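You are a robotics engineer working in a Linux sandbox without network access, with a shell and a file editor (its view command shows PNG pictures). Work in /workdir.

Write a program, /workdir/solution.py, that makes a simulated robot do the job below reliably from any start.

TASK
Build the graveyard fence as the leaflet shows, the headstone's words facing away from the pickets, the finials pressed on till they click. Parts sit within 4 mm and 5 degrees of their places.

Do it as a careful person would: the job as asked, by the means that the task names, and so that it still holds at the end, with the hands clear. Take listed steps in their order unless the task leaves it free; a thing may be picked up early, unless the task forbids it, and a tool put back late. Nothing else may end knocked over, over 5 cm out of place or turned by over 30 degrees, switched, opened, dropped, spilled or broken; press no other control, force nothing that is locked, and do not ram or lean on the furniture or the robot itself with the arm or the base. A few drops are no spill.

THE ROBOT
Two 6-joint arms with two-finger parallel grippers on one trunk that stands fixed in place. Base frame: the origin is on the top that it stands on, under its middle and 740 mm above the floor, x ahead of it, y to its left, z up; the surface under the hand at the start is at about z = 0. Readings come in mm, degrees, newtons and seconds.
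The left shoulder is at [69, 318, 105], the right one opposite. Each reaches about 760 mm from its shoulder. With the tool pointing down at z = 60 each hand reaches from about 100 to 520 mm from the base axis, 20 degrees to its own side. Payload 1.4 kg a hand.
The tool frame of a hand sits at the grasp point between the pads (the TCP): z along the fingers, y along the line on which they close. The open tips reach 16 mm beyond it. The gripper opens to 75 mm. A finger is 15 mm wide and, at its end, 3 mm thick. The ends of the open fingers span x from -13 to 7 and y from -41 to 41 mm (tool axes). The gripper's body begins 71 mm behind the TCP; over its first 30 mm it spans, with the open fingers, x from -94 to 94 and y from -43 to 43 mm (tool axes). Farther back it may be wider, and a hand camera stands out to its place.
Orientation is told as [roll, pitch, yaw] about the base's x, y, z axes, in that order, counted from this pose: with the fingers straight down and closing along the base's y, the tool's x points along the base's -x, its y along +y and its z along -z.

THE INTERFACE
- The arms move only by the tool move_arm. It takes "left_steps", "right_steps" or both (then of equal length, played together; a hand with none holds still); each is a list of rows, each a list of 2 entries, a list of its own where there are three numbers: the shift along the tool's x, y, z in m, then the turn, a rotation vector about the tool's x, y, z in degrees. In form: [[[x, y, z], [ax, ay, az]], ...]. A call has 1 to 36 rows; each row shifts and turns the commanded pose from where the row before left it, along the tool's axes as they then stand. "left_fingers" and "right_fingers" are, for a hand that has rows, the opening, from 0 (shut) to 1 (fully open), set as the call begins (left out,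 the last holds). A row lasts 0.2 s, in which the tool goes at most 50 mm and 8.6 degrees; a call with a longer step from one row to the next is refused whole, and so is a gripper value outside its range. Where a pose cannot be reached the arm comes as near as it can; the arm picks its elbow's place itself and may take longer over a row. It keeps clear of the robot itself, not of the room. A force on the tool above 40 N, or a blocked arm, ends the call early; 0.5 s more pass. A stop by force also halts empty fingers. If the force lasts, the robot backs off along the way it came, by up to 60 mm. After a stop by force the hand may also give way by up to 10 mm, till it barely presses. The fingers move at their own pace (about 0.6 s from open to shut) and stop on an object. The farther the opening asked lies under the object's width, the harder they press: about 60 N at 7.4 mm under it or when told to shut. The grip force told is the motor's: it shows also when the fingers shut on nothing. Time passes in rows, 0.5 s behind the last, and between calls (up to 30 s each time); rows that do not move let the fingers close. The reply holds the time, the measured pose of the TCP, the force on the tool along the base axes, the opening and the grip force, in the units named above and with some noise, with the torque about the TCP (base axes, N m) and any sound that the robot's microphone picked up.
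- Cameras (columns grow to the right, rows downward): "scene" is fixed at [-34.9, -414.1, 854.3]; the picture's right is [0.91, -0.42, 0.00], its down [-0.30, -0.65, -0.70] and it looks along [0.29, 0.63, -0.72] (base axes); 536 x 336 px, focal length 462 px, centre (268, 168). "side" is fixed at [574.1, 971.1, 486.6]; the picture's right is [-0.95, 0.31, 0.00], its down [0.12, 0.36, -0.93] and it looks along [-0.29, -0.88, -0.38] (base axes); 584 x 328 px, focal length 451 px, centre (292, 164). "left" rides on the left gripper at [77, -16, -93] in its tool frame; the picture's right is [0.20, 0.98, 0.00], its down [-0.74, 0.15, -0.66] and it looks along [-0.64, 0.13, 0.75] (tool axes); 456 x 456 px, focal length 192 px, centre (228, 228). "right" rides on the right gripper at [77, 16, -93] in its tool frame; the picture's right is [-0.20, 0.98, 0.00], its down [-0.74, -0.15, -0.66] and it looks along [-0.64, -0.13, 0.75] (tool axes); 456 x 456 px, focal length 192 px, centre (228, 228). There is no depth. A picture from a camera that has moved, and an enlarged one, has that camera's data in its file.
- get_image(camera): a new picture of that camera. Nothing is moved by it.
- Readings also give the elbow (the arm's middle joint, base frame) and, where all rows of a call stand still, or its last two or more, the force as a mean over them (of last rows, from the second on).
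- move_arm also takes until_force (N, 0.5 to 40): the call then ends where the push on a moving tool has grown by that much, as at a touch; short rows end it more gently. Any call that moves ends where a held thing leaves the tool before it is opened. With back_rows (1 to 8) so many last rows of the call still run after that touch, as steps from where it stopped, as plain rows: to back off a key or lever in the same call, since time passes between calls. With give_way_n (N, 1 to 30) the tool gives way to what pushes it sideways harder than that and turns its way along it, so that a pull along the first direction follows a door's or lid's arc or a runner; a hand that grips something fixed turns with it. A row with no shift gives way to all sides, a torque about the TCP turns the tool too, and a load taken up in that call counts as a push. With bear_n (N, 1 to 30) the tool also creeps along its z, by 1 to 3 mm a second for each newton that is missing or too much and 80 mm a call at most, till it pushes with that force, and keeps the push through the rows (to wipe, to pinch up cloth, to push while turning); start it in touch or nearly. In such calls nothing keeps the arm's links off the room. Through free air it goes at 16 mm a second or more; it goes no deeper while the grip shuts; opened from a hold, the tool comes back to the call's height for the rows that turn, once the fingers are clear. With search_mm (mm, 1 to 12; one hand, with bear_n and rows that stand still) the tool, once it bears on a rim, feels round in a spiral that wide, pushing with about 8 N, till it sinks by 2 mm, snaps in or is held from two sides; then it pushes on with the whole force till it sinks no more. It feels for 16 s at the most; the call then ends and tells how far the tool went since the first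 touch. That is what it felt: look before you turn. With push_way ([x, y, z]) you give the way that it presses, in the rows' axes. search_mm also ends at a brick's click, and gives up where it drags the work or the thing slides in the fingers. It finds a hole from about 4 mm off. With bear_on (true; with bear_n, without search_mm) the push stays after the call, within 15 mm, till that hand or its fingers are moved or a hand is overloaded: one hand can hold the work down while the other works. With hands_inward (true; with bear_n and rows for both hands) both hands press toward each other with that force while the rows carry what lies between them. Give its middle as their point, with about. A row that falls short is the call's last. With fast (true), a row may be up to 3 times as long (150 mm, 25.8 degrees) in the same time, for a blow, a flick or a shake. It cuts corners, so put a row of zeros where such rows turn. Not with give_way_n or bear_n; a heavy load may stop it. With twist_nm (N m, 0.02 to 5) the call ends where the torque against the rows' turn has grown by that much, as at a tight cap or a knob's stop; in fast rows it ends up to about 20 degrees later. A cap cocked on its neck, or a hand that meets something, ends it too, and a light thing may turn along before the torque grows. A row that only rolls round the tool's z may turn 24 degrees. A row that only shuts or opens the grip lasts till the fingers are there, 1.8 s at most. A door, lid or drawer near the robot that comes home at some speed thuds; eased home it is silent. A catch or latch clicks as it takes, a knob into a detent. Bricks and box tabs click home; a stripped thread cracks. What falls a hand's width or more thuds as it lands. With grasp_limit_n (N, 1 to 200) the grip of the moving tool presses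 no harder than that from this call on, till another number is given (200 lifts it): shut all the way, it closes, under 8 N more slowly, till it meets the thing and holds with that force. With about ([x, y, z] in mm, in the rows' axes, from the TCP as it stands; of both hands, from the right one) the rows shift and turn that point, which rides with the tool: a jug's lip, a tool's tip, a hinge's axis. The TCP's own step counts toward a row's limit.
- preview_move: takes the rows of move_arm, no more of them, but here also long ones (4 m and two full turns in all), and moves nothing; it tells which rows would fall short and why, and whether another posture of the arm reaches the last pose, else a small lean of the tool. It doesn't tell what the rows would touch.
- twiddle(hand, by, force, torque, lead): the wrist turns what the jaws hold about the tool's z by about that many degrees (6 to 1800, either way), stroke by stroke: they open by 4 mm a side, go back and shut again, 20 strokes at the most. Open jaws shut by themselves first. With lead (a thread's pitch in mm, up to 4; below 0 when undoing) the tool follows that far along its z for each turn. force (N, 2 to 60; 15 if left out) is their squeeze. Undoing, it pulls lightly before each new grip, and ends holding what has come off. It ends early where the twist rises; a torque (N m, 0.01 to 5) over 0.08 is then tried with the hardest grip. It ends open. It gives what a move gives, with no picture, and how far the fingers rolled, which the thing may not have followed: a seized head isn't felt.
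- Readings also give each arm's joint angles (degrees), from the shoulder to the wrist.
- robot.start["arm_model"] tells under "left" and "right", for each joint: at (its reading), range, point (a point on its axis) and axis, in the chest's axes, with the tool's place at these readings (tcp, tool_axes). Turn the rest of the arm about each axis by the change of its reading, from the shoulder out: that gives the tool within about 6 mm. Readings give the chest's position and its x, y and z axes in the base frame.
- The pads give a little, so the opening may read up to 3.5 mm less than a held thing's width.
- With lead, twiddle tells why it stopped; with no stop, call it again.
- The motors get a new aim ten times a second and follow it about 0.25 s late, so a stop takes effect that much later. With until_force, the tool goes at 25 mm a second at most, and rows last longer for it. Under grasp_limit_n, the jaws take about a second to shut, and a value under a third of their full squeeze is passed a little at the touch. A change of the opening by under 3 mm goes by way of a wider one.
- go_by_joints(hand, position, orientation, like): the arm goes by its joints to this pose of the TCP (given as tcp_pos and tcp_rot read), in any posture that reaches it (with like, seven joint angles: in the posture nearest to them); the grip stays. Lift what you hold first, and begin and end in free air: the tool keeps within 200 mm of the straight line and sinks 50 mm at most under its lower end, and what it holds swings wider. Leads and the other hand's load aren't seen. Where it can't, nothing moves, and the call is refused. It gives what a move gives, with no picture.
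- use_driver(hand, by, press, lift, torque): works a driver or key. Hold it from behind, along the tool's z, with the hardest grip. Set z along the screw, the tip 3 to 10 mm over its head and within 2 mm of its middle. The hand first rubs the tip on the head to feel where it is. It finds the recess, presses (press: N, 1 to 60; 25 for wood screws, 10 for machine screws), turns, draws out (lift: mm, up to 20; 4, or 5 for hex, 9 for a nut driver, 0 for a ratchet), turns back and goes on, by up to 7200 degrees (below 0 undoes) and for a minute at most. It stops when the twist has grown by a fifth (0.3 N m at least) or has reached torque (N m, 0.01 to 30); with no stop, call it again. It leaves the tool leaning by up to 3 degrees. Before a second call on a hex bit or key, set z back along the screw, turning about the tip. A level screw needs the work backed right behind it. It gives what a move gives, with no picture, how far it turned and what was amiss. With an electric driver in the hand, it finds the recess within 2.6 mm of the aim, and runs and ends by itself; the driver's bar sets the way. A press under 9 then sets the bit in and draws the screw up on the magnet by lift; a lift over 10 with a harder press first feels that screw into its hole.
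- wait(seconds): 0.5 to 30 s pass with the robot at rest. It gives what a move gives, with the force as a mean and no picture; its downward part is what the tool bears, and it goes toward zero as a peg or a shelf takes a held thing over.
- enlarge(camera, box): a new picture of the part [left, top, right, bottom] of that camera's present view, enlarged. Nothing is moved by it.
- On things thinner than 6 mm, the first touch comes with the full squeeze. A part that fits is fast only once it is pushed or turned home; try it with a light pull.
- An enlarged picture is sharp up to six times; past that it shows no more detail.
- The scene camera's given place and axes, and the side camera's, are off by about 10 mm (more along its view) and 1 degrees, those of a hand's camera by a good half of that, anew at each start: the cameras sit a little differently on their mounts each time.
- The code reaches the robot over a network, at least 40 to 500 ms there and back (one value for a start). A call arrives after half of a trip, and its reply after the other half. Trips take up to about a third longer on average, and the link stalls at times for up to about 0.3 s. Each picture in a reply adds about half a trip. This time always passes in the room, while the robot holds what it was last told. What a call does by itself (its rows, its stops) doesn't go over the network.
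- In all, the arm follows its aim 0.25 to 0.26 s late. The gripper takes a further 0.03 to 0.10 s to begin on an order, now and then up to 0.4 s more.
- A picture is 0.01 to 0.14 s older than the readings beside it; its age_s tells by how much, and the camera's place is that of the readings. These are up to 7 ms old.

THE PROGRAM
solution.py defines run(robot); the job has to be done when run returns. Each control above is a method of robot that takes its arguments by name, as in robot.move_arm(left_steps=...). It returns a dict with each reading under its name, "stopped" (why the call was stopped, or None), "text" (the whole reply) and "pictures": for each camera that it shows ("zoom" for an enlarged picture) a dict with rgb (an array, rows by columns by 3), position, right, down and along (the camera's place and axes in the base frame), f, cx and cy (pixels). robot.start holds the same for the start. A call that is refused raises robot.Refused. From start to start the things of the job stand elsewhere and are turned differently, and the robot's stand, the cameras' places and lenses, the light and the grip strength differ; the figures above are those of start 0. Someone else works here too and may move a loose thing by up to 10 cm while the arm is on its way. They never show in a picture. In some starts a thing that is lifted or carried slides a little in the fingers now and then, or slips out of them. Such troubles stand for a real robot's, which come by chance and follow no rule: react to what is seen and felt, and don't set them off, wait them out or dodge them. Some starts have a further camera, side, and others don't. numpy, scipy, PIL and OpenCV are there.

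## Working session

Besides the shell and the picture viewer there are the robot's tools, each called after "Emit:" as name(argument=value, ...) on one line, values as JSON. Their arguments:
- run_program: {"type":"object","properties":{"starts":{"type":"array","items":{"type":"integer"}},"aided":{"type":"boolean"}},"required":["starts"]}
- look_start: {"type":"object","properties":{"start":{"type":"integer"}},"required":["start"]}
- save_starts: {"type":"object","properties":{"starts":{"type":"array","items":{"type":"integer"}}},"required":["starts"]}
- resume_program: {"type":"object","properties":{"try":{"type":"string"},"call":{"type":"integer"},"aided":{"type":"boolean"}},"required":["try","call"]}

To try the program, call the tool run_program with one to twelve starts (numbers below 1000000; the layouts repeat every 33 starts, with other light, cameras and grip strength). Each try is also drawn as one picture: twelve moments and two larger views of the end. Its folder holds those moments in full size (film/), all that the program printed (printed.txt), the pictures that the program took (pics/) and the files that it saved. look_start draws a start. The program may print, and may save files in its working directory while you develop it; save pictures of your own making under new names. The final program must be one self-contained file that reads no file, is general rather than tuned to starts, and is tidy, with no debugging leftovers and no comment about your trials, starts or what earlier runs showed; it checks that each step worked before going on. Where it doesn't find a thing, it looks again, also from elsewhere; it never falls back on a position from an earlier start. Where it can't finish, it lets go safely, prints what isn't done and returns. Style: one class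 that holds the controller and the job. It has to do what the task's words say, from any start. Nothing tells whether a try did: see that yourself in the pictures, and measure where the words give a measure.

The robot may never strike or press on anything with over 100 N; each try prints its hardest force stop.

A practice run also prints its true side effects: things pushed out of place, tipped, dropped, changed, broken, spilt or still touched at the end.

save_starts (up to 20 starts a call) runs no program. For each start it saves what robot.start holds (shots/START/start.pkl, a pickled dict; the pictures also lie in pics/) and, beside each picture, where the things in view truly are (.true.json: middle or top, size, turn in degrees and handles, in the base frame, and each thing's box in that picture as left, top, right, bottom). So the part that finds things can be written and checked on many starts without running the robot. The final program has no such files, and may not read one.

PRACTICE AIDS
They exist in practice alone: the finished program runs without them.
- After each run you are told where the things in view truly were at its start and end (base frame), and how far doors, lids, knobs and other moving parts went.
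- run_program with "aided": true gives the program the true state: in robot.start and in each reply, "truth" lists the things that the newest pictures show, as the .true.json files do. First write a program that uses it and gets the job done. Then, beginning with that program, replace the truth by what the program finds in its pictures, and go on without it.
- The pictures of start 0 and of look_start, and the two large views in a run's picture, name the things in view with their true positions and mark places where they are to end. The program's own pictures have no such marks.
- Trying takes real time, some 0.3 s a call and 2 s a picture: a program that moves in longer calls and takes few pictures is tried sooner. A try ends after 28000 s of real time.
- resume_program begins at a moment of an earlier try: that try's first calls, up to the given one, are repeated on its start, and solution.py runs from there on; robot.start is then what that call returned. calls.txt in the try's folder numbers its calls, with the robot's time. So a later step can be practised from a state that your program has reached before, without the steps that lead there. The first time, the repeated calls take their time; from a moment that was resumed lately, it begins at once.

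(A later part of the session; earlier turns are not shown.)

```bash
cd /workdir && cat src/c_find.py
```

```text
    # ------------------------------------------------------------ finding things

    def likeness(self, picture, kind, place, moves, pitch):
        """How much a picture looks like a shape at a pose, for each of these shifts of it."""
        eye = picture["eye"]
        view = inv(eye) @ place
        rows = facing(kind, inv(view)[:3, 3])
        rows = rows[self.random.permutation(len(rows))[:100]]
        rows = rows[~hidden(carry(place, rows[:, POINT]), eye[:3, 3], kind, place, -0.3)][:70]
        if len(rows) < 10:
            return np.zeros(len(moves))
        blur = float(np.clip(round(0.9 * pitch * picture["f"] / max(view[2, 3], 50)) / 2, 1, 4))
        points = (np.array(carry(view, rows[:, POINT]).T[:, None], np.float32, order="C")
                  + np.array((moves @ eye[:3, :3]).T[:, :, None], np.float32, order="C"))
        return agreement(picture, np.moveaxis(points, 0, -1), trace(picture, view, rows)[1],
                         rows[:, TONE], blur)

    def sweep(self, picture, kind, rests, cells):
        """The poses on the table, near these cells, where a picture looks most like a shape."""
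        radius, found = np.linalg.norm(SHAPES[kind]["high"] - SHAPES[kind]["middle"]), []
        pitch = np.clip(radius / 22, 2.5, 10)
        size = np.clip(2 * radius, 50, picture["eye"][2, 3] / 4)
        moves = lattice(*[np.arange(-size / 2, size / 2, pitch)] * 2, [0])
        for x, y in np.unique((cells[:, :2] / size).round(), axis=0) * size:
            for rest, period in rests:
                count = max(1, round(np.radians(period) * radius / (1.8 * pitch)))
                for heading in np.arange(count) * period / count:
                    place = shift(x, y) @ turn(2, heading) @ rest
                    if kind != "leaflet" or place[0, 0] > 0.8 and x > 400:
                        scores = self.likeness(picture, kind, place, moves, pitch)
                        found.append((scores.max(), shift(*moves[scores.argmax()]) @ place))
        return best_first(found)

    def crowded(self, kind, place, room, ignore=()):
        """Whether a shape at this pose would come nearer than room to something that stands."""
        points = carry(place, np.vstack([SHAPES[kind]["skin"], SHAPES[kind]["middle"]]))[None]
        return any(gap(points, *body)[0] < room for name, body in self.bodies().items()
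                   if name not in ignore and (name in self.things or body[0] in ("mast", "shoulder")))

    def rate(self, picture, name, place):
        """How clearly a picture shows a thing near this pose, and at which pose."""
        state, before = dict(self.state), self.doubt.copy()
        self.put(name, place, self.first_doubt(name, place))
        share, count = self.fit([picture], [name]).get(name, (0, 1))
        mark, rows = 0, self.outlines(picture, [name]).get(name)
        view, place = inv(self.eye(picture["camera"])) @ self.state[name], self.state[name]
        if rows is not None:
            match = agreement(picture, carry(view, rows[:, POINT]), trace(picture, view, rows)[1],
                              rows[:, TONE], float(np.clip(round(picture["f"] / view[2, 3]), 1, 2)))
            mark = (share + match) / 2 - 1 / np.sqrt(count)
            self.rated.append((name, round(float(mark), 2), round(float(match), 2), round(float(share), 2), int(count), *self.state[name][:2, 3].round().astype(int).tolist()))  #D
        del self.things[name]
        self.state.update(state)
        self.doubt = np.pad(before, (0, len(self.doubt) - len(before)))
        return mark, place

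    @staticmethod
    def first_doubt(name, place):
        if name.startswith("leaflet"):
            return 12, 12, 4, 1, 2, 4
        return ON_TABLE if place[2, 2] > 0.99 else (4, 4, 1.5, 3, 3, 5)

    def admit(self, picture, name, place):
        """Enters a thing near this pose if a close-up bears it out, and tells whether it did."""
        kind, bar = name.split()[0], CLEAR
        if kind in GRIPS:
            frame = np.r_[SHAPES[kind]["skin"], lattice(*[(-40, 40)] * 2, (0, 50))]
            picture = self.snap(picture["camera"], carry(place, frame))
        mark, place = self.rate(picture, name, place)
        if kind in LOOKALIKE and sum(LOOKALIKE[kind] == k for k in self.things.values()) < 2:
            bar = max(bar, self.rate(picture, LOOKALIKE[kind], place)[0] + 0.08)
        self.note("   close", *self.rated[-2:]); self.rated.clear()  #D
        if mark > bar:
            self.put(name, place, self.first_doubt(kind, place))
            self.fit([picture], [name])
            self.note("found", name, picture["camera"], round(mark, 2), self.middle(name), self.state[name][:3, 2] * 100)  #D
        return mark > bar

    def detect(self, picture, names, cells=TABLE):
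        """Looks in one picture for missing things that stand as they are laid out."""
        cells = cells[in_frame(picture, carry(inv(picture["eye"]), cells), 0)]
        for kind in dict.fromkeys(name.split()[0] for name in names if name not in self.things):
            wanted = [n for n in names if n.split()[0] == kind and n not in self.things]
            unlike = [name for name in self.things if self.things[name] != kind]
            rests = [] if kind in LOOKALIKE else RESTS[kind][:1]
            guesses = (place for score, place in self.sweep(picture, kind, rests, cells)
                       if score > 0.25 and place[0, 3] > -65 and not self.crowded(kind, place, -4))
            guesses = list(islice(guesses, 12)) + self.sockets(kind)
            rated, refuted = [self.rate(picture, wanted[0], place) for place in guesses], []
            self.note("   rated", kind, sorted([r[1:] for r in self.rated if r[1] > 0.35], key=lambda r: -r[0])[:4]); self.rated.clear()  #D
            for mark, place in best_first(rated):
                if (not wanted or mark < LIKELY or self.crowded(kind, place, -3, unlike)
                        or sum(np.linalg.norm(place[:3, 3] - at) < 12 for at in refuted) > 1):
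                    continue
                if self.admit(picture, wanted[0], place):
                    wanted.pop(0)
                else:
                    refuted.append(place[:3, 3])

    def sockets(self, kind):
        """The poses in which the block, the holder or the fence itself may keep such a part."""
        out = [self.seat(name) for name in self.seats
               if name.split()[0] == kind and name in self.last_seen and name not in self.things]
        if kind in ("tall", "short") and "block" in self.things:
            out += [self.state["block"] @ shift(x, y, 6) for x, y in SOCKETS]
        if kind == "stone" and "holder" in self.things:
            out.append(self.state["holder"] @ shift(z=6))
        return out

    def lookout(self, cells, face=UP):
        """Joint angles from which the hand's camera sees the most of these cells, best first;
        face is the normal of the surface that they lie in."""
        foot, found = self.state[self.side, "foot"][:3, 3], []
        bodies = {name: body for name, body in self.bodies().items() if name[0] != self.side}
        for target in cells[self.random.integers(len(cells), size=160)]:
            heading = bearing(target - foot) + self.random.normal(0, 45)
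            lowest = max(150, self.floor() + 30)
            tilt, height, slant = self.random.uniform((0, lowest, 5), (35, 290, 30))
            ahead = (height + 75 - target[2]) * np.tan(np.radians(tilt + slant)) - 77 - 1.3 * tilt
            joints = self.joints_for(shift(*target[:2], height) @ turn(2, heading) @ shift(-ahead)
                                     @ lean(0, tilt), 5)
            if joints is not None and len(found) < 40 and self.room(joints[None], 75, (), 63)[0] > 30:
                eye = self.frames(self.side, joints)[6] @ self.state[self.side, "mount"]
                seen = self.in_sight(self.lens[self.side], cells,
                                     {**bodies, **self.arm_bodies(self.side, joints)}, eye=eye)
                sight = cells - eye[:3, 3]
                seen &= (np.linalg.norm(sight, axis=1) < 450) & (np.abs(unit(sight) @ face) > 0.35)
                found.append((seen.mean() - effort(joints - self.joints[self.side]) / 2000,
                              joints, seen))
        return [(joints, seen) for _, joints, seen in best_first(found) if seen.any()]

    def hand_views(self, cells, count, face=UP):
        """Pictures from the hand, taken from one place after another till the cells are covered."""
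        for _ in range(count):
            for joints, seen in self.lookout(cells, face)[:5] if len(cells) else ():
                if self.travel([joints], 75):
                    cells = cells[~seen]
                    yield self.snap(self.side)
                    break

    def views(self, cells, count, face=UP):
        """Pictures of these cells, each with its share of them: the fixed cameras' come first."""
        tiles = ((cells - cells.min(0)) // 340) @ [1, 10, 0]
        for camera in self.fixed:
            eye = self.eye(camera)
            shown = (in_frame(self.lens[camera], carry(inv(eye), cells))
                     & (np.abs(unit(cells - eye[:3, 3]) @ face) > 0.2))
            for tile in np.unique(tiles):
                part = cells[(tiles == tile) & shown]
                if len(part):
                    yield self.snap(camera, np.r_[part, part + [0, 0, 70]]), part
        for picture in self.hand_views(cells, count, face):
            near = np.linalg.norm(cells - self.eye(self.side)[:3, 3], axis=1) < 520
            yield picture, cells[near]

    def search(self, names, cells=TABLE, count=8):
        """Looks for those of these things that are missing, till all are found."""
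        views = self.views(cells, count)
        while not all(name in self.things for name in names):
            picture, part = next(views, (None, None))
            if picture is None:
                return False
            self.orient(picture)
            self.detect(picture, names, part)
        return True

    def unexplained(self, picture):
        """A picture with all that is known blanked out; of the things on which a part may come
        to lie, only the edges."""
        eye, (width, height), bodies = picture["eye"], picture["size"], self.bodies()
        rows, columns = np.arange(1, height, 3), np.arange(1, width, 3)
        rays = (lattice(rows, columns)[:, ::-1] - [picture["cx"], picture["cy"]]) / picture["f"]
        far, mask = carry(eye, 2000 * np.c_[rays, np.ones(len(rays))]), np.ones(len(rays), np.uint8)
        for name, (kind, place) in bodies.items():
            if kind not in BEARERS and name != (picture["camera"], "camera"):
                mask[hidden(far, eye[:3, 3], kind, place, 10 if kind == "leaflet" else 3)] = 0
        mask = cv2.resize(mask.reshape(len(rows), -1), (width, height))
        for name, edges in self.outlines(picture, self.landmarks()).items():
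            points = carry(inv(eye) @ bodies[name][1], edges[:, POINT])
            for pixel, depth in zip(project(picture, points).round().astype(int), points[:, 2]):
                cv2.circle(mask, pixel.tolist(), max(2, round(3 * picture["f"] / depth)), 0, -1)
        return dict(picture, mask=mask > 0, fields={})

    def leads(self, picture, name, cells):
        """The poses at which a picture seems to show a part that may have fallen. A guess that
        lies inside something is raised toward the camera."""
        kind, eye, guesses = name.split()[0], picture["eye"], []
        cells = cells[in_frame(picture, carry(inv(eye), cells), 0)]
        for score, place in self.sweep(self.unexplained(picture), kind, RESTS[kind], cells)[:12]:
            rises = np.outer(np.arange(0, 100, 4), unit(eye[:3, 3] - place[:3, 3]))
            free = (shift(*rise) @ place for rise in rises if score > 0.25)
            guesses += islice((at for at in free if not self.crowded(kind, at, -3, SHOULDERS)), 1)
        out = []
        for mark, place in best_first([self.rate(picture, name, place) for place in guesses]):
            middle = carry(place, SHAPES[kind]["middle"][None, None])
            if mark > LIKELY and all(gap(middle, kind, other)[0] > 0 for other in out):
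                out.append(place)
                self.note("   lead", picture["camera"], round(float(mark), 2), middle[0, 0], place[:3, 2] * 100)  #D
        return out[:2]

    def triangulate(self, pictures, kind, lead, frame):
        """The pose that two pictures agree on, of those that look like the lead in the first.
        The frame has its z along the first line of sight, and the part's length in its yz plane."""
        moves = lattice([0], span(30, 2.5), span(25, 2.5)) @ frame[:3, :3].T
        skin, found = SHAPES[kind]["skin"][::4], []
        for depth, angle in product((0, -50, -100, -150), span(120, 4)):
            place = frame @ shift(z=depth) @ turn(0, angle) @ inv(frame) @ lead
            one, other = (self.likeness(picture, kind, place, moves, 2.5) for picture in pictures)
            points = carry(place, skin) + moves[:, None]
            moved = np.linalg.norm(points - carry(lead, skin), axis=2).mean(1)
            scores = ((np.minimum(one, other) + one + other) / 3 - (points[..., 2].min(1) < -3)
                      - np.minimum(moved / 150, 0.06 + moved / 2000))
            best = scores.argmax()
            found.append((scores[best], lead if moved[best] < 4 else shift(*moves[best]) @ place))
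        self.note("   both", pictures[1]["camera"], [(round(float(s), 2), carry(p, SHAPES[kind]["middle"]).round(), (p[:3, 2] * 100).round()) for s, p in best_first(found)[:1]])  #D
        return next((place for score, place in best_first(found)[:30]
                     if score > 0.28 and not self.crowded(kind, place, -4, SHOULDERS)), None)

    def track(self, name, cells=TABLE, count=8):
        """Looks for a part that may lie anyhow. One picture leaves open how far off and how steep
        it is; a second one from elsewhere settles that."""
        kind = name.split()[0]
        body = SHAPES[kind]
        for first, part in self.views(cells, count):
            self.orient(first)
            self.detect(first, [name], part[:0])
            if name in self.things:
                return True
            blanked = self.unexplained(first)
            for lead in self.leads(first, name, part):
                middle = carry(lead, body["middle"])
                sight = unit(middle - first["eye"][:3, 3])
                face = unit(np.cross(lead[:3, np.argmax(body["high"] - body["low"])], sight))
                frame = pose(np.c_[face, np.cross(sight, face), sight], middle)
                points = np.concatenate([carry(lead, body["skin"][::5]) - k * sight
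                                         for k in (0, 20, 50, 110)])
                for second, _ in self.views(points, 2, face):
                    self.orient(second)
                    place = self.triangulate([blanked, self.unexplained(second)], kind, lead, frame)
                    if place is not None and self.admit(second, name, place):
                        return True
        return False

    def read_words(self):
        """Turns the headstone's frame so that its words lie on the side of -x."""
        patch = lattice([7.5], span(19, 1), np.arange(28, 60))
        beside = carry(self.state["stone"], lattice((-9, 9), (-20, 20), (25, 60)))
        for picture, _ in self.views(beside, 3, self.state["stone"][:3, 0]):
            self.orient(picture)
            eye = self.eye(picture["camera"])
            sight = unit(carry(inv(self.state["stone"]), eye[:3, 3]) - [0, 0, 44])
            points = carry(self.state["stone"], patch * [np.sign(sight[0]), 1, 1])
            others = {name: body for name, body in self.bodies().items() if name != "stone"}
            if abs(sight[0]) > 0.2 and self.in_sight(picture, points, others).all():
                pixels = project(picture, carry(inv(eye), points))
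                dark, usual = np.percentile(sample(picture["layers"], pixels[None])[..., 0], (6, 70))
                self.note("words", picture["camera"], sight, round(dark / usual, 2))  #D
                if (dark < 0.86 * usual) == (sight[0] > 0):
                    self.put("stone", self.state["stone"] @ turn(2, 180), NUDGED)
                self.words_known = True
                return
        raise RuntimeError("the headstone's words can't be seen")

    def survey(self):
        """Finds the kit, and brings the cameras and the working arm into line with it."""
        for self.side in ("right", "left"):
            self.park()
        for camera in self.fixed:
            picture = self.snap(camera)
            self.orient(picture)
            self.detect(picture, LARGE)
            if camera == "scene":
                self.detect(picture, ["leaflet 0", "leaflet 1"], TABLE[TABLE[:, 1] < 560])
        if not self.search(["base", "block"]):
            raise RuntimeError("the base or the picket block was not found")
        self.declare("base", self.state["base"], 0)  # from here on, all is told relative to it
        if not self.search(PICKETS, self.around(self.middle("block"), 70) + [0, 0, 105]):
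            self.things = {name: kind for name, kind in self.things.items() if name not in PICKETS}
            raise RuntimeError("the pickets can't be told apart")
        self.calibrate_arm()
        self.state["right", "foot"] = self.bodies()["mast"][1] @ FOOT["right"]
        self.park()
        self.search(LARGE + FINIALS)
        if self.things.pop("filled-holder", None):
            self.put("holder", self.state["filled-holder"], ON_TABLE)
            self.put("stone", self.state["filled-holder"] @ shift(z=6), ON_TABLE)
        return True

    def calibrate_arm(self):
        """Looks at the base from the hand, which tells the filter the arm's errors."""
        for y in (-110, 130, 0):
            for picture in self.hand_views(self.around(carry(self.state["base"], [0, y, 0]), 130), 1):
                self.orient(picture)
        self.calibrated.add(self.side)

    @staticmethod
    def around(point, radius):
        return TABLE[np.linalg.norm(TABLE[:, :2] - point[:2], axis=1) < radius]
```

```bash
cd /workdir && cat src/d_move.py
```

```text
    # ------------------------------------------------------------ moving

    def read(self, reply):
        side, self.reply = self.side, reply
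        joints = solve_joints(side, inv(FOOT[side]) @ read_tool(reply, side))
        moved = np.abs(joints - self.joints[side])
        self.fade((side, "play"), np.exp(-moved / 2), PLAY)
        self.fade((side, "wander"), np.exp(-np.linalg.norm(moved) / 30), WANDER)
        self.joints[side], self.width[side] = joints, reply[side + "_width"]
        if any(sound in str(reply.get("heard")) for sound in ("snap", "click")):
            self.clicked.add(self.held)
        self.heard(reply)  #D

    def rows(self, path):
        steps = tool_steps(self.side, np.vstack([self.command[self.side], path]))
        return {self.side + "_steps": [[(s[:3] / 1000).tolist(), s[3:].tolist()] for s in steps]}

    def play(self, path, opening=None):
        """Commands these joint angles one after another."""
        side = self.side
        path = np.clip(path, LOWEST, HIGHEST)
        path = divide(side, np.vstack([self.command[side], path]), 45, 8)
        fingers = {} if opening is None else {side + "_fingers": opening / 75}
        for first in range(0, len(path), 36):
            part = path[first:first + 36]
            self.read(self.robot.move_arm(**self.rows(part), **fingers))
            self.command[side] = part[-1]
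            if self.reply["stopped"] or "out of reach" in self.reply["text"]:
                self.command[side] = self.joints[side]
                raise RuntimeError(self.reply["stopped"] or "a pose was out of reach")

    def glide(self, waypoints, pace=30, opening=None):
        """Moves through these readings, with the command ahead by what friction takes."""
        side, path = self.side, []
        for start, end in zip([self.joints[side]] + list(waypoints), waypoints):
            lead = FRICTION * np.clip(end - start, -1, 1) + self.trim[side]
            path += [*(divide(side, [start, end], pace, 7) + lead), end + lead]
        self.play(path, opening)

    def shake(self, joints, count=16, start=None):
        """Ends at these readings with a fading shake, so that friction leaves no error. Close to
        the robot's own body the shake is smaller."""
        swing = np.outer(np.linspace(1.5, 0.5, count) * (-1.0) ** (np.arange(count) // 2), SHAKE)
        behind = np.outer(np.linspace(1, -1, count).clip(0), 0 if start is None else start - joints)
        for size in (1, 0.6, 0):
            path = np.vstack([joints + behind + size * swing, joints]) + self.trim[self.side]
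            if self.allowed(path):
                self.play(path)
                return
        raise RuntimeError("a pose is too near the robot's own body")

    def reach(self, tool, slack=0):
        """Readings for a pose; where it is too high, the tool may lean outward by up to slack."""
        outward = turn(2, bearing(tool[:3, 3] - self.state[self.side, "foot"][:3, 3]))
        for angle in np.arange(0, slack + 1, 2):
            axes = (outward @ turn(1, -angle) @ inv(outward) @ tool)[:3, :3]
            joints = self.joints_for(pose(axes, carry(tool, [0, 0, 8])) @ shift(z=-8))
            if joints is not None:
                return joints
        return None

    def must_reach(self, tool):
        joints = self.reach(tool, 20)
        if joints is None:
            raise RuntimeError("a pose is out of reach")
        return joints

    def miss(self, joints, points):
        """How far the farthest of these points of the tool is from where the readings put it."""
        wanted = carry(self.frames(self.side, joints)[6], points)
        return np.linalg.norm((wanted - carry(self.tool(), points)) * [1, 1, 0.6], axis=-1).max()

    def settle(self, joints, points, within):
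        """Shakes the arm into these readings, and learns what it lacks to get there."""
        side = self.side
        for _ in range(3):
            if self.miss(joints, points) < within:
                break
            self.shake(joints)
            lack = np.clip(joints - self.joints[side], -0.8, 0.8)
            self.trim[side] = np.clip(self.trim[side] + 0.5 * lack, -1.5, 1.5)
            self.note("  settle", round(self.miss(joints, points), 1), (lack * 100).round(), (self.trim[side] * 100).round())  #D

    def slide(self, tool, pace=12):
        """Moves the tool straight to a pose near by."""
        here = self.tool()
        step = untwist(inv(here) @ tool)
        shares = np.linspace(0, 1, int(np.linalg.norm(step[:3]) / 30) + 2)[1:]
        self.glide([self.must_reach(here @ twist(step * share)) for share in shares], pace)

    def raised(self, heading, radius):
        """Readings that hold the hand high, in this direction from the arm's foot."""
        return self.must_reach(FOOT[self.side] @ turn(2, heading) @ shift(radius, 0, 165) @ lean(0, 35))

    def park(self):
        """Lifts the hand and turns the arm out of the cameras' way, to its own side."""
        parked = self.raised(*PARKING[self.side])
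        if not self.things or not self.travel([parked]):
            self.glide([self.raised(HAND[self.side] * self.joints[self.side][0], 320), parked])
        return True

    # ------------------------------------------------------------ keeping clear

    def floor(self):
        """How high the arm must keep to pass over loose things, also over those yet to be found."""
        if any(name not in self.things for name in PICKETS):
            return 195
        return HEIGHT[self.side] if "stone" in self.things else 110

    def room(self, joints, opening=None, ignore=(), height=None):
        """For each set of readings, how near the arm and its load come to anything. The table
        counts as TRAVEL_ROOM away at the given height, or else at the arm's travelling height."""
        side, own = self.side, self.arm_bodies(self.side, joints, opening)
        moving = [body for name, body in own.items() if name[1] != "shoulder"]
        if self.held and self.held not in ignore:
            moving.append((self.things[self.held], own[side, "palm"][1] @ self.state[self.held]))
        still = [(*body, MARGINS.get(body[0], 0)) for name, body in self.bodies().items()
                 if name not in own and name not in ignore and name != self.held]
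        believed = own[side, "palm"][1] @ inv(FOOT[side] @ chain(side, joints)[6])
        limbs = [(*own[side, kind], SELF_MARGIN) for kind in ("shoulder", "upper arm")]
        limbs += [("guard", believed @ shift(*foot[:2, 3]), 2) for foot in FOOT.values()]
        out, height = np.full(len(joints), 45.0), height or self.floor()
        for kind, places in moving:
            body = SHAPES[kind]
            far = np.linalg.norm(body["high"] - body["middle"]) + 45
            middles, skins = carry(places, body["middle"][None]), carry(places, body["skin"])
            if kind != "upper arm":
                out = np.minimum(out, skins[..., 2].min(1) * TRAVEL_ROOM / height)
            for other, place, margin in still + (limbs if kind not in LIMBS else []):
                near = gap(middles, other, place, far) < far
                if near.any():
                    place = place[near] if place.ndim == 3 else place
                    out[near] = np.minimum(out[near],
                                           gap(skins[near], other, place, 45.0 + margin) - margin)
        return out

    def route(self, goal, opening=None):
        """Waypoints from here to these readings that keep clear of everything, or None. Where an
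        end is tight, the room asked for grows with the distance from it."""
        ends = np.array([self.joints[self.side], goal])
        tight, growth = self.room(ends, opening) - 1.5, 1.0

        def free(start, end):
            path = np.linspace(start, end, int(effort(end - start) / 1.5) + 3)
            needed = (tight + growth * effort(path[:, None] - ends)).min(1).clip(max=TRAVEL_ROOM)
            return (self.room(path, opening) >= needed).all()

        if free(*ends):
            return [goal]
        lifted = (self.reach(shift(*step) @ tool, 12) for tool in self.frames(self.side, ends)[6]
                  for step in lattice(span(25, 25), span(25, 25), (30, 70)))
        lifted = [joints for joints in lifted if joints is not None]
        for spread, growth in ((10, 1.0), (20, 0.5), (35, 0.2)):
            shares = self.random.uniform(-0.3, 1.3, (80, 1)).clip(0, 1)
            nodes = ends[0] + shares * (ends[1] - ends[0]) + self.random.normal(0, spread, (80, 6))
            nodes = np.vstack([nodes.clip(LOWEST + 4, HIGHEST - 4), *lifted])
            nodes = np.r_[ends, nodes[self.room(nodes, opening) > TRAVEL_ROOM + 10 * growth]]
            cost, checked = effort(nodes[:, None] - nodes) + 8, set()
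            for _ in range(100):
                before, way = dijkstra(cost, indices=1, return_predecessors=True)[1], [0]
                while way[-1] not in (1, -9999):
                    way.append(before[way[-1]])
                if way[-1] != 1:
                    break
                for a, b in zip(way, way[1:]):
                    if (a, b) not in checked and not free(nodes[a], nodes[b]):
                        cost[a, b] = cost[b, a] = 0
                        break
                    checked.add((a, b))
                else:
                    return list(nodes[way[1:]])
        return None

    def allowed(self, path):
        """Whether the robot itself would follow these joint angles."""
        try:
            reply = self.robot.preview_move(**self.rows(np.clip(path, LOWEST, HIGHEST)))
        except self.robot.Refused:
            return False
        if "fall short" in reply["text"]: self.note("  preview", len(path), reply["text"][27:170])  #D
        return "fall short" not in reply["text"]

    def travel(self, column, opening=None):
        """Goes to the first of these readings, if there is a way and the rest are in reach too."""
        waypoints = self.route(column[0], opening)
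        self.note("  travel", column[0], waypoints and len(waypoints))  #D
        if waypoints is None:
            return False
        path = np.vstack([self.command[self.side], *waypoints, *column[1:]])
        pace = effort(np.diff(path, axis=0)).sum() / (34 - len(path)) + 1e-6
        if not self.allowed(np.concatenate([np.linspace(a, b, int(effort(b - a) / pace) + 2)[1:]
                                            for a, b in zip(path, path[1:])])):
            return False
        self.glide(waypoints, opening=opening)
        return True

    def approaches(self, name, place, grip, rise, opening):
        """The ways straight down to a part at this place, held by this grip, best first. Each has
        a score, the part's turn about its own axis, and the readings from top to bottom. Less is
        asked once the part is in the hand."""
        found, scene = [], self.eye("scene")[:3, 3]
        slacks, least = ((2, 4, 8, 16), 0) if self.held else ((0, 2, 4, 12), 2)
        spins = turn(2, np.arange(0, 360, SYMMETRY[self.things[name]]))
        tools, tips = place @ spins @ grip, lattice([0], (-opening / 2, opening / 2), [15.5])
        usable = (tools[:, 2, 2] < 0.1) & (carry(tools, tips)[..., 2].min(1) > 0)
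        for spin, tool in zip(spins[usable], tools[usable]):
            column = []
            for share, slack in zip((0, 0.35, 0.7, 1), slacks):
                joints = self.reach(shift(z=share * rise) @ tool, slack)
                if joints is None:
                    break
                column.insert(0, joints)
            else:
                spare = np.minimum(joints - LOWEST, HIGHEST - joints)
                leaning = np.linalg.norm(untwist(inv(tool) @ self.frames(self.side, joints)[6])[3:])
                cost = ((25 - spare).clip(0).sum() / 6 + leaning / 3 + abs(joints[4] - 90) / 20
                        + abs(joints[5]) / 60 - 3 * unit(scene - tool[:3, 3]) @ tool[:3, 2])
                found.append((cost, spin, column))
        if not found:
            return []
        joints = np.concatenate([column for _, _, column in found])
        rooms = self.room(joints, opening, (name,), 4).reshape(len(found), -1).min(1)
        found = [(min(room, 14) + min(room - 7, 0) - cost, spin, column)
                 for room, (cost, spin, column) in zip(rooms, found) if room > least]
        return best_first(found)
```

```bash
cd /workdir && cat src/e_job.py
```

```text
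    # ------------------------------------------------------------ handling one part

    def look(self, around=None, doubtful=()):
        """Takes in a picture from the hand and, if points are given, close-ups of them."""
        pictures = [self.snap(self.side)]
        marks = self.orient(pictures[0], doubtful)
        if around is not None:
            pictures += [self.snap(camera, around, 14) for camera in self.fixed
                         if self.shows(camera, around)]
        if self.held:
            self.loosen(self.held, IN_HAND)
        if self.held or doubtful or len(pictures) > 1:
            marks = self.absorb(pictures)
        if self.held and marks.get(self.held, (1, 0))[0] < 0.8:
            self.loosen(self.held, SLIPPED)
            steps = lattice(span(10, 1), [0], span(10, 1), [0], span(16, 1), [0])
            seed = self.align(pictures, [self.held], self.tool() @ shift(z=5), steps)
            marks.update(self.absorb(pictures, [self.held], seed))
            if marks[self.held][0] < 0.45 and marks[self.held][1] > 60:
                raise RuntimeError(f"{self.held} has shifted in the hand")
        return marks

    def shows(self, camera, points):
        large = {name: body for name, body in self.bodies().items() if body[0] not in GRIPS}
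        return self.in_sight(self.lens[camera], points, large).mean() > 0.25

    def confirm(self, names, closely=False):
        """Looks at these parts, and forgets the place of each that is not there."""
        for name in names:
            self.loosen(name, NUDGED)
        around = np.concatenate([self.skin(name) for name in names]) if closely else None
        marks = self.look(around, names)
        gone = [name for name, (share, count) in marks.items()
                if name in names and share < 0.55 and count > 25]
        for name in gone:
            self.forget(name)
        if gone:
            raise RuntimeError(f"{gone[0]} is not where it was")

    def forget(self, name):
        self.last_seen[name] = self.middle(name)
        del self.things[name]
        self.held = None if self.held == name else self.held
        self.words_known &= name != "stone"

    def locate(self, name):
        """Finds a missing part: first near where it was seen last, then on the whole table."""
        if name not in self.things:
            self.park()
            near = self.around(self.last_seen[name], 180) if name in self.last_seen else ()
            if not (len(near) and self.track(name, near, 3) or self.track(name)):
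                raise RuntimeError(f"{name} was not found")
        if name == "stone" and not self.words_known:
            self.read_words()

    def seat(self, name):
        """Where a part belongs."""
        owner, offset = self.seats[name]
        return self.state[owner] @ offset

    def offset(self, name, seat):
        """How far a part is from a seat: sideways and upward at its foot, and by what angle."""
        off = inv(seat) @ self.place(name)
        spins = turn(2, np.arange(0, 360, SYMMETRY[self.things[name]]))
        angle = (np.degrees(np.arccos(min(off[2, 2], 1))) if len(spins) > 2
                 else np.linalg.norm(untwist(off @ spins)[:, 3:], axis=1).min())
        return np.hypot(*off[:2, 3]), off[2, 3], angle

    def in_place(self, name):
        aside, above, angle = self.offset(name, self.seat(name))
        self.note(" OFFSET", name, np.array([aside, above, angle]), name in self.clicked)  #D
        return (aside < 3 and abs(above) < 2.2 and angle < 4
                and (name not in FINIALS or name in self.clicked))

    def plans(self, name, seat, entry, takes=None):
        """The ways to take a part that also let it be set down at a seat, best first. Each has
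        a score, a grip and the readings on the way down to the part. takes keeps the ways down
        from one call to the next."""
        found, takes = [], {} if takes is None else takes
        for number, grip in enumerate(sorted(GRIPS[self.things[name]], key=lambda g: g["cost"])):
            if found and grip["cost"] > 23 - max(plan[0] for plan in found):
                break
            if number not in takes:
                takes[number] = self.approaches(name, self.state[name], grip["pose"] @ grip["cant"],
                                                RISE, grip["opening"])[:4]
            gives = takes[number] and self.approaches(name, seat, grip["pose"], entry + HOVER,
                                                      grip["width"] + RELEASE)
            if gives:
                found += [(score + gives[0][0] - grip["cost"], dict(grip, pose=spin @ grip["pose"]),
                           column) for score, spin, column in takes[number]]
        return best_first(found)

    def take(self, name, plans):
        """Grips a part, looking at it on the way down."""
        self.note(" plans", name, [(round(float(p[0])), round(p[1]["cost"], 1)) for p in plans[:4]])  #D
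        grip = next((grip for _, grip, column in plans[:14]
                     if self.travel(column, grip["opening"])), None)
        if grip is None:
            raise RuntimeError(f"{name} can't be reached")

        def over(height):
            return shift(z=height) @ self.state[name] @ grip["pose"] @ grip["cant"]

        pads = lattice([0], (-15, 15), [8])
        self.confirm([name], True)
        self.slide(over(22))
        self.settle(self.must_reach(over(22)), pads, (grip["opening"] - grip["width"]) / 4)
        self.shake(self.must_reach(over(0)), 18, self.joints[self.side])
        self.confirm([name])
        self.settle(self.must_reach(over(0)), pads, 1.8)
        self.note(" grasp", name, untwist(self.state[name]), "err", untwist(inv(over(0)) @ self.tool()), self.joints[self.side])  #D
        off = carry(inv(self.tool()) @ over(0), [0, 0, 0])
        self.play([self.command[self.side]] * 3, 0)
        self.held, self.grip = name, dict(grip, tries=0)
        self.put(name, shift(off[0], 0, off[2]) @ inv(grip["pose"]), (2, 0.4, 2, 1.5, 2, 1.5))
        self.check_grip()

    def gripping(self):
        return -4.5 < self.width[self.side] - self.grip["width"] < 3

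    def check_grip(self):
        if not self.gripping():
            raise RuntimeError(f"{self.held} is not held well")

    def lift(self):
        self.shake(self.must_reach(shift(z=14) @ self.tool()), 6, self.joints[self.side])
        self.slide(shift(z=RISE - 12) @ self.tool(), 16)
        self.check_grip()
        self.look(self.skin(self.held))
        self.note(" inhand", untwist(self.state[self.held] @ self.grip["pose"]), self.width[self.side])  #D

    def deliveries(self, seat, entry):
        return self.approaches(self.held, seat, inv(self.state[self.held]), entry + HOVER,
                               self.grip["width"] + RELEASE)

    def bring(self, seat, entry):
        """Carries the held part to above a seat. Tells its turn about its own axis there."""
        for _, spin, column in self.deliveries(seat, entry)[:10]:
            if self.travel(column):
                self.check_grip()
                self.look()
                return spin
        raise RuntimeError(f"there is no way to set {self.held} down")

    def line_up(self, seat, height):
        """Holds the part's foot right over a seat; seat() tells where that is now thought to be."""
        name = self.held
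        skin = SHAPES[self.things[name]]["skin"]
        foot = skin[(carry(seat(), skin)[:, 2] < seat()[2, 3] + 5) & (np.abs(skin[:, 1]) < 50)]
        for round_ in range(4):
            tool = shift(z=height) @ seat() @ inv(self.state[name])
            joints, points = self.must_reach(tool), carry(self.state[name], foot)
            miss = self.miss(joints, points)
            self.note("  line", round(miss, 1), untwist(inv(seat()) @ self.place(name)), "inhand", untwist(self.state[name] @ self.grip["pose"]))  #D
            if round_ and miss < 2:
                return
            if miss > 8:
                self.shake(joints, 18, self.joints[self.side])
            self.settle(joints, points, 1.7)
            self.check_grip()
            self.look(np.r_[self.skin(name), carry(seat(), foot) + [0, 0, height - 20]])

    def lower(self, seat, height, count):
        """Works the held part down toward this height over its seat. Tells how high it is left."""
        side, tool = self.side, shift(z=height) @ seat @ inv(self.state[self.held])
        self.shake(self.must_reach(tool), count, self.command[side] - self.trim[side])
        self.note("  lower", height, untwist(inv(seat) @ self.place(self.held)), self.reply[side + "_wrist_force"], self.width[side])  #D
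        self.check_grip()
        return self.offset(self.held, seat)[1]

    def press(self, seat):
        """Pushes the held part straight down, harder each time, till it is home."""
        name, side = self.held, self.side
        joints = self.must_reach(seat @ inv(self.state[name]))
        frames = chain(side, joints)
        axes, points = joint_lines(side, frames)
        give = np.degrees(np.cross(axes, points - carry(frames[6], [0, 0, 8]))[:, 2] / STIFFNESS)
        for force in (6, 10, 15, 20) if name in FINIALS else (5,):
            if name in self.clicked or name not in FINIALS and self.offset(name, seat)[1] < 1:
                return
            if not self.allowed([joints + give * (force + 2) / 1000]):
                return
            self.shake(joints + give * force / 1000, 10, self.command[side] - self.trim[side])
            self.note("  press", force, untwist(inv(seat) @ self.place(name)), self.reply[side + "_wrist_force"], self.width[side])  #D

    def enter(self, name):
        """Brings the held part to its seat and starts it in."""
        entry = ENTRY[self.things[name]]
        spin = self.bring(self.seat(name), entry)

        def seat():
            return self.seat(name) @ spin

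        for _ in range(4):
            self.line_up(seat, entry + 5)
            if self.lower(seat(), entry - 11, 16) < entry - 5 and self.offset(name, seat())[0] < 6:
                return
            self.slide(shift(z=entry + 8 - self.offset(name, seat())[1]) @ self.tool())
            self.look()
        raise RuntimeError(f"{name} does not go in")

    def push_home(self, name):
        """Takes a part that has been started in all the way down, and lets it go."""
        seat, spins = self.seat(name), turn(2, np.arange(0, 360, SYMMETRY[self.things[name]]))
        spins = turn(2, np.arange(360)) if len(spins) > 2 else spins
        seat = max(seat @ spins, key=lambda place: place[:3, 0] @ self.place(name)[:3, 0])
        if self.offset(name, seat)[1] > 36:
            self.lower(seat, 26, 20)
        if self.lower(seat, -4, 14) > 8:
            self.lower(seat, -4, 14)
        self.press(seat)
        self.let_go(ENTRY[self.things[name]] + HOVER)

    def let_go(self, rise=RISE):
        """Takes the push off, opens the fingers, lifts the hand and looks at the part."""
        name, side = self.held, self.side
        self.play(np.linspace(self.command[side], self.joints[side] + self.trim[side], 3)[1:])
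        place = self.place(name)
        self.play([self.command[side]] * 2, min(self.width[side] + RELEASE, 75))
        self.held = None
        self.put(name, place, (1.5, 1.5, 3, 1.5, 1.5, 1.5))
        self.slide(shift(z=max(rise, RISE)) @ self.tool(), 16)
        self.confirm([name], True)

    # ------------------------------------------------------------ parts that lie badly

    def foresee(self, name, place):
        """The score with which a part at this place can be fitted in its turn, if need be after
        it has been stood up."""
        kept = dict(self.state), self.side, self.held
        for other in list(self.seats)[:list(self.seats).index(name)]:
            self.state[other] = self.seat(other)
        self.state[name], self.side, self.held = place, "left", None
        scores = [plan[0] for plan in self.plans(name, self.seat(name), ENTRY[self.things[name]])]
        if not scores and place[2, 2] < 0.5:
            upright = shift(*place[:2, 3]) @ turn(2, bearing((place - FOOT["left"])[:, 3]))
            scores = [plan[0] - 25 for spin in (0, 180)
                      for plan in self.plans(name, upright @ turn(2, spin), 20)]
        self.state, self.side, self.held = kept
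        return max(scores, default=-np.inf)

    def free_places(self, name):
        """Poses in which a part can rest on the bare table beside the base, the nearest first.
        Lying down, it points away from the working arm."""
        kind, cells = self.things[name], self.around(self.state["base"][:3, 3], 230)[::3]
        foot = self.state["left", "foot"][:3, 3]
        cells = cells[np.linalg.norm(cells - foot, axis=1) > 210]
        for cell in sorted(cells, key=lambda cell: np.linalg.norm(cell - self.middle(name))):
            for rest, period in RESTS[kind]:
                for heading in self.random.permutation(span(90, 30))[:3 if period else 1]:
                    place = shift(*cell[:2]) @ turn(2, bearing(cell - foot) + heading) @ rest
                    if not self.crowded(kind, place, 32, (name,)):
                        yield from place @ turn(2, np.arange(0, SYMMETRY[kind], 180))

    def best_place(self, name, drop=0):
        """A score and a free place to which the hand can move a part, to be fitted from there."""
        options, takes, easy = [], {}, 0
        for place in islice(self.free_places(name), 100):
            above = shift(z=drop) @ place
            ways = self.deliveries(above, 20) if self.held else self.plans(name, above, 20, takes)
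            if ways:
                lack = np.clip(EASY[self.things[name]] - self.foresee(name, place), 0, 70)
                options.append((ways[0][0] - lack, above))
                easy += lack == 0
            if easy == 2 or not (self.held or any(takes.values())):
                break
        return max(options, key=lambda option: option[0], default=(-np.inf, None))

    def set_down(self, place):
        place = place @ self.bring(place, 20)
        self.line_up(lambda: place, 7)
        self.lower(place, -2, 14)
        self.let_go()

    def relocate(self, name, least=-np.inf):
        """Moves a part to a free place, if a hand can do that with more than the least score."""
        kept, choice = (dict(self.joints), self.side), None
        for self.side in HAND:
            self.joints[self.side] = self.raised(*PARKING[self.side])
        for self.side, cost in (("left", 0), ("right", 10)):
            cost += 6 * self.misses[name, self.side]
            if least < 18 - cost:
                score, place = self.best_place(name)
                if score - cost > least:
                    least, choice = score - cost, (self.side, place)
        self.joints, self.side = kept
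        if choice:
            side, place = choice
            self.note(" RELOCATE", name, side, round(least), untwist(place))  #D
            self.misses[name, side] += 1
            self.change_hand(side)
            self.take(name, self.plans(name, place, 20))
            self.lift()
            self.set_down(place)
            self.change_hand("left")
        return choice is not None

    def dislodge(self, name):
        """Moves a part that can't be fitted from where it lies, or else a loose one in its way."""
        self.inspect([name])
        beside = [other for other in self.undone() if other in self.things and other != name
                  and gap(self.skin(name)[None], *self.bodies()[other])[0] < 30]
        if not any(self.relocate(part) for part in [name] + beside):
            raise RuntimeError(f"no hand can get at {name}")

    def change_hand(self, side):
        if side != self.side:
            self.park()
            self.side = side
        if side not in self.calibrated:
            self.calibrate_arm()

    def back_off(self):
        """After a mishap: brings the command back to where the arm is, and gets clear."""
        side, reply = self.side, self.reply
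        if self.held and not self.gripping():
            self.forget(self.held)
        with suppress(self.robot.Refused):
            joints = solve_joints(side, inv(FOOT[side]) @ read_tool(reply, side))
            self.read(self.robot.go_by_joints(
                hand=side, position=reply[side + "_tcp_pos"], orientation=reply[side + "_tcp_rot"],
                like=reply[side + "_joint angles"]))
            self.command[side] = self.joints[side] if self.reply["stopped"] else joints
        with suppress(RuntimeError, self.robot.Refused):
            if not self.held and (reply[side + "_finger_force"] > 5 or self.width[side] < 5):
                self.play([self.command[side]] * 2, min(self.width[side] + RELEASE, 75))
            raised = self.must_reach(shift(z=40) @ self.tool())
            here, there = self.room(np.array([self.joints[side], raised]))
            if here < min(there + 2, TRAVEL_ROOM - 4):
                self.slide(shift(z=40) @ self.tool())

    # ------------------------------------------------------------ the job

    def insist(self, step, *args):
        """Repeats a step till it tells that it is done, or the same mishap has come three times."""
        mishaps = Counter()
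        for _ in range(12):
            try:
                if step(*args):
                    return True
            except (RuntimeError, self.robot.Refused) as mishap:
                self.note("MISHAP", mishap, self.width[self.side], self.tool()[:3, 3])  #D
                self.back_off()
                self.checkpoint("")  #D
                mishaps[str(mishap)] += 1
                if mishaps[str(mishap)] == 1:
                    print(f"Setback: {mishap}")
                if mishaps[str(mishap)] == 3:
                    break
        return False

    def empty_hand(self):
        """Puts down what a failed attempt has left in the hand."""
        for drop in (0, 20):
            place = self.best_place(self.held, drop)[1] if self.held else None
            if place is not None:
                self.set_down(place)
        if self.held:
            raise RuntimeError(f"there is no place to put {self.held} down")
        self.change_hand("left")
        return True

    def make_handy(self, name):
        """Moves a loose part in good time if it would be out of reach in its turn."""
        self.empty_hand()
        self.locate(name)
        score = self.foresee(name, self.state[name])
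        self.note(" foresee", name, round(score, 1))  #D
        if score < EASY[self.things[name]] - 7:
            self.relocate(name, score + 4)
        return True

    def fit_part(self, name):
        """One try at putting a part in its place. Tells whether it is there. A part that is still
        in the hand after two tries is put down and taken anew."""
        if self.held != name or self.side != "left" or self.grip["tries"] >= 2:
            self.empty_hand()
            self.locate(name)
            if self.in_place(name):
                return True
            plans = self.plans(name, self.seat(name), ENTRY[self.things[name]])
            if not plans and not self.started(name):
                self.dislodge(name)
                return False
            self.take(name, plans)
            if not self.started(name):
                self.lift()
        self.grip["tries"] += 1
        if not self.started(name):
            self.enter(name)
        self.push_home(name)
        return self.in_place(name)

    def started(self, name):
        aside, above, angle = self.offset(name, self.seat(name))
        return aside < 5 and above < ENTRY[self.things[name]] - 5 and angle < 10

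    def read_leaflet(self):
        """Gives each part its seat, in the leaflet's order: name -> (what it sits on, where)."""
        self.seats["stone"] = "base", shift(-40, 0, 12)
        base, foot = self.state["base"], FOOT["left"][:3, 3]
        for names, holes in ((PICKETS[:2], HOLES[1:3]), (PICKETS[2:], HOLES[::3])):
            names = sorted(names, key=lambda name: name in self.things
                           and np.linalg.norm(self.middle(name) - base[:3, 3]))
            holes = sorted(holes, key=lambda y: -np.linalg.norm(carry(base, [0, y, 0]) - foot))
            self.seats.update({name: ("base", shift(0, y, 12)) for name, y in zip(names, holes)})
        pickets = list(self.seats)[1:]
        self.seats["rail"] = "base", shift(z=110)
        for name, picket in zip(FINIALS, pickets[2:] + pickets[:2]):
            top = SHAPES[picket.split()[0]]["high"][2]
            self.seats[name] = picket, shift(z=top - ENTRY["finial"])

    def inspect(self, names):
        """Looks at these parts from the hand and with the fixed cameras."""
        cells = np.concatenate([self.skin(name)[::10] for name in names])
        for _ in self.hand_views(cells, 1):
            self.confirm(names, True)

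    def review(self):
        """Checks that the parts that were fitted are still there."""
        self.empty_hand()
        fitted = sorted(set(PARTS) - set(self.undone()))
        if fitted:
            self.inspect(fitted)
        return True

    def assemble(self):
        """Fits the parts in their order. Only a finial may be passed over."""
        for name in self.seats:
            self.note("=====", name); self.checkpoint(name)  #D
            if not self.insist(self.fit_part, name) and name not in FINIALS:
                return

    def undone(self):
        """The parts that are not in their places."""
        return [name for name in PARTS
                if not (name in self.seats and name in self.things and self.in_place(name))]

    def build(self):
        for side in HAND:
            self.calibrate_mount(self.lens[side])
        if self.insist(self.survey):
            self.read_leaflet()
            self.checkpoint("")  #D
            self.work()
        self.insist(self.empty_hand)
        self.insist(self.park)
        undone = self.undone()
        print("Not done: " + ", ".join(undone) if undone else "The fence is built.")
        self.note("END", undone)  #D

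    def work(self):
        for name in FINIALS + ["rail"]:
            self.insist(self.make_handy, name)
        for _ in range(2):
            self.assemble()
            self.insist(self.review)
            if not self.undone():
                return


def run(robot):
    FenceBuilder(robot).build()
```

```bash
cd /workdir && cat src/z_debug.py; cat drop.py; ls tools; cat tools/ed.py; cat tools/sum.sh; cat tools/lg.sh; cat tools/dsum.sh; cat tools/resume.sh; cat tools/ck.py; ls runs | tail -5; ls runs/018* | head -20
```

```text
import pickle, time, builtins, os
np.set_printoptions(precision=1, suppress=True, linewidth=220)
_LOG = open("dbg.txt", "w"); _T0 = time.time(); _N = [0, 0]
def _note(self, *a):
    builtins.print(f"[{_N[1]} {self.reply['time']:.0f}s {time.time()-_T0:.0f}r]", *a, file=_LOG, flush=True)
def _draw(self, p, scale=2):
    im = cv2.resize(p["rgb"], None, fx=scale, fy=scale, interpolation=cv2.INTER_CUBIC)
    B = self.bodies(); names = [n for n in B if len(SHAPES[B[n][0]]["edges"])]
    for n, rows in self.outlines(p, names).items():
        for u in trace(p, inv(self.eye(p["camera"])) @ B[n][1], rows)[0]:
            x, y = np.floor((u + .5) * scale - .5).astype(int); im[y:y+2, x:x+2] = (0, 255, 0)
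    return im
def _show(self, pictures, marks):
    os.makedirs("ov", exist_ok=True); ids = []
    for p in pictures:
        _N[0] += 1; ids.append(_N[0])
        cv2.imwrite(f"ov/{_N[0]:03d}.jpg", _draw(self, p)[..., ::-1], [1, 88])
    self.note("  look", ids, [p["camera"] for p in pictures], " ".join(f"{n if isinstance(n,str) else n[1]}:{s:.2f}/{c}".replace(" ", "") for n, (s, c) in marks.items()))
FenceBuilder.note = _note; FenceBuilder.show = _show; FenceBuilder.draw = _draw; FenceBuilder.rated = []
def _heard(self, reply):
    known = ("time", "left", "right", "chest", "text", "pictures", "truth")
    extra = {k: v for k, v in reply.items() if not k.startswith(known) and v}
    if extra: self.note("  !!", extra)
FenceBuilder.heard = _heard
class _Counter:
    def __init__(s, r): s._r = r
    def __getattr__(s, n):
        f = getattr(s._r, n)
        if n in ("start", "Refused"): return f
        def g(**k):
            _N[1] += 1
            return f(**k)
        return g
_init = FenceBuilder.__init__
def _init2(self, robot): _init(self, robot); self.robot = _Counter(robot)
FenceBuilder.__init__ = _init2
def _checkpoint(self, name):
    pickle.dump({k: v if k != "lens" else {c: {a: b for a, b in p.items() if a in ("f", "cx", "cy", "size", "camera")} for c, p in v.items()} for k, v in self.__dict__.items() if k not in ("robot", "reply")}, open(f"ck_{_N[1]:04d}.pkl", "wb"))
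FenceBuilder.checkpoint = _checkpoint


_bring = FenceBuilder.bring
def _dropping(self, seat, entry):
    if self.held in self.DROPS and self.side == "left":
        share = self.DROPS.pop(self.held)
        for _, spin, column in self.deliveries(seat, entry)[:5]:
            way = self.route(column[0])
            if way:
                path = divide(self.side, [self.joints[self.side]] + way, 30, 7)
                self.glide(list(path[:max(1, int(len(path) * share))]))
                break
        self.note("DROP", self.held, round(share, 2), self.place(self.held)[:3, 3])
        self.play([self.command[self.side]] * 2, self.width[self.side] + 8)
        self.play([self.command[self.side]] * 3, 0)
        self.check_grip()
    return _bring(self, seat, entry)
FenceBuilder.bring = _dropping
_locate = FenceBuilder.locate
def _locating(self, name):
    missing = name not in self.things
    if missing and name in self.last_seen:
        self.park()
        for cam in ("scene", "side"):
            r = self.robot.get_image(camera=cam)
            word = name.split()[0]
            self.note("TRUTH", cam, [(t["centre"], t["yaw"], t["tilt"]) for t in r.get("truth", []) if word in t["name"] and "centre" in t and (t["tilt"] > 3 or np.linalg.norm(np.array(t["centre"])[:2] - self.last_seen[name][:2]) < 50)])
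            cv2.imwrite(f"drop_{_N[1]:04d}.jpg", r["pictures"][cam]["rgb"][..., ::-1])
    _locate(self, name)
FenceBuilder.locate = _locating
def _work(self):
    for name in FINIALS + ["rail"]:
        self.insist(self.make_handy, name)
    bad = set()
    for name in self.seats:
        self.note("=====", name); self.checkpoint(name)
        if self.seats[name][0] in bad or name == "rail" and bad & set(PICKETS): continue
        if not self.insist(self.fit_part, name): bad.add(name)
FenceBuilder.work = _work
def print(*a): pass
def run(robot):
    rng = np.random.default_rng(int(abs(robot.start["pictures"]["scene"]["position"][0]) * 1000))
    if rng.random() < 0.35:
        robot.start["pictures"].pop("side")
    b = FenceBuilder(robot)
    names = ["stone"] + list(rng.choice(PARTS[1:6], 2, replace=False)) + list(rng.choice(FINIALS, 2, replace=False))
    FenceBuilder.DROPS = {str(n): rng.uniform(0, 1) ** 2 for n in names}
    b.note("PLAN", b.fixed)
    b.build()
cal1.py
cal2.py
cal3.py
cal4.py
cal5.py
cal6.py
cal7.py
ck.py
dbg.txt
dsum.sh
ed.py
explib.py
kin.py
lg.sh
mont.py
o1.txt
o2.txt
ov
p.out
py
resume.sh
sol.py
sum.sh
t1.py
t10.py
t11.py
t2.py
t3.py
t4.py
t5.py
t6.py
t7.py
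t8.py
t9.py
truth.py
vis.py
import glob
def rep(old,new,count=1):
    hits=[f for f in sorted(glob.glob('/workdir/src/*.py')) if old in open(f).read()]
    assert len(hits)==1,(hits,old[:90])
    s=open(hits[0]).read(); assert count==0 or s.count(old)==count,(s.count(old),old[:90])
    open(hits[0],'w').write(s.replace(old,new))
def method(name,new):
    """replace a whole method"""
    import re
    for f in sorted(glob.glob('/workdir/src/[b-y]*.py')):
        s=open(f).read();m=re.search(r'^    def '+name+r'\(.*?(?=^    def |^    # ----|^    @|^def |\Z)',s,re.S|re.M)
        if m:
            tail='\n\n\n' if s[m.end():].startswith('def ') else '\n\n'
            open(f,'w').write(s[:m.start()]+(new.strip('\n')+tail if new.strip() else '')+s[m.end():]);return
    raise KeyError(name)
#!/bin/bash
for d in /workdir/runs/$1*; do n=$(basename $d); echo "## $n $(tail -1 $d/dbg.txt | cut -d']' -f1) ok: $(grep -c OFFSET $d/dbg.txt)"; sed -E 's/ +/ /g; s/\[ /[/g; s/ \]/]/g; s/\. / /g; s/\.\]/]/g; s/^\[([0-9]+) [0-9]+s [0-9]+r\]/\1/' $d/dbg.txt | grep -E "MISHAP|RELOCATE|!!|END|SLID|DROP|PLAN|TRUTH scene" | grep -v "{'heard': 'snap'}" | cut -c1-${2:-170} | head -${3:-14}; done
#!/bin/bash
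# compact log: lg.sh run [from-pattern]
sed -E 's/ +/ /g; s/\[ /[/g; s/ \]/]/g; s/\. / /g; s/\.\]/]/g; s/^\[([0-9]+) [0-9]+s [0-9]+r\]/\1/' /workdir/runs/$1*/dbg.txt | sed -n "/${2:-.}/,\$p"
#!/bin/bash
for d in /workdir/runs/$1*; do echo "## $(basename $d) $(tail -1 $d/dbg.txt | cut -d']' -f1)"; /workdir/tools/lg.sh $(basename $d) | python3 -c "
import sys,re
o='';last=None;on=False
for l in sys.stdin:
    l=l.strip(); n,_,t=l.partition(' ')
    if t.startswith('PLAN'): o+='side' if 'side' in t else 'noside'
    elif t.startswith('DROP'): o+='\n'+n+' '+t.split(' 0.')[0][5:]+':'; on=True; last=None
    elif t.startswith('TRUTH scene'):
        t=re.sub(r'\.0|[\[\],]','',t[12:])
        if t!=last: o+=' T'+t
        last=t
    elif t.startswith('found') and on: o+=' F'+n+re.sub(r'found \w+( \d)? ','',re.sub(r'(\d)\.\d(?=[ \]])',r'\1',t))[:60]
    elif t.startswith('MISHAP'):
        m=re.sub(r' [\d.]+ \[.*','',t[7:])
        if not(m.endswith('held well') and last is None and on): o+=' !'+n+' '+m
    elif t.startswith('RELOC'): o+=' R'+n+('r' if 'right' in t else 'l')
    elif t.startswith('END'): o+='\n'+t
print(o)"; done
#!/bin/bash
# resume.sh run call [python statement]
f=$(ls /workdir/runs/$1*/ck_$(printf %04d $2).pkl)
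cat > /tmp/res.py <<EOT
def run(robot):
    b = FenceBuilder.__new__(FenceBuilder); b.__dict__.update(pickle.load(open("$f", "rb")))
    b.robot, b.reply = _Counter(robot), robot.start; _N[1] = $2
    $3
    b.work(); b.park(); b.note("END", b.undone())
EOT
/workdir/build.sh /tmp/res.py
import os; os.environ['OMP_NUM_THREADS']=os.environ['OPENBLAS_NUM_THREADS']='1'
from sol import *
import glob
def load(run,call):
    f=glob.glob(f'/workdir/runs/{run}*/ck_{call:04d}.pkl')[0]
    b=FenceBuilder.__new__(FenceBuilder); b.__dict__.update(pickle.load(open(f,'rb'))); b.reply={'time':0}; b.note=lambda *a:print(*a)
    return b
def why(b,q,opening=None,n=4):
    own=b.arm_bodies(b.side,q,opening); out=[]
    mv={k:v for k,v in own.items() if k[1]!='shoulder'}
    if b.held: mv['held']=(b.things[b.held],own[b.side,'palm'][1]@b.state[b.held])
    st={k:v for k,v in b.bodies().items() if k not in own and k!=b.held}
    for k,(kind,P) in mv.items():
        S=carry(P,SHAPES[kind]['skin'])[None]
        T=dict(st)
        if kind not in LIMBS: T.update({x:own[x] for x in own if x[1] in('shoulder','upper arm')})
        for o,(ok,oP) in T.items(): out.append((round(float(gap(S,ok,oP,80)[0]),1),k,o))
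    return sorted(out,key=lambda e:e[0])[:n]
018_start118
018_start120
018_start121
018_start124
018_start125
runs/018_start110:
calls.txt
ck_0031.pkl
ck_0056.pkl
ck_0080.pkl
ck_0081.pkl
ck_0082.pkl
ck_0124.pkl
ck_0160.pkl
ck_0196.pkl
ck_0219.pkl
ck_0279.pkl
ck_0339.pkl
ck_0413.pkl
ck_0435.pkl
ck_0500.pkl
ck_0522.pkl
ck_0576.pkl
dbg.txt
drop_0060.jpg
```

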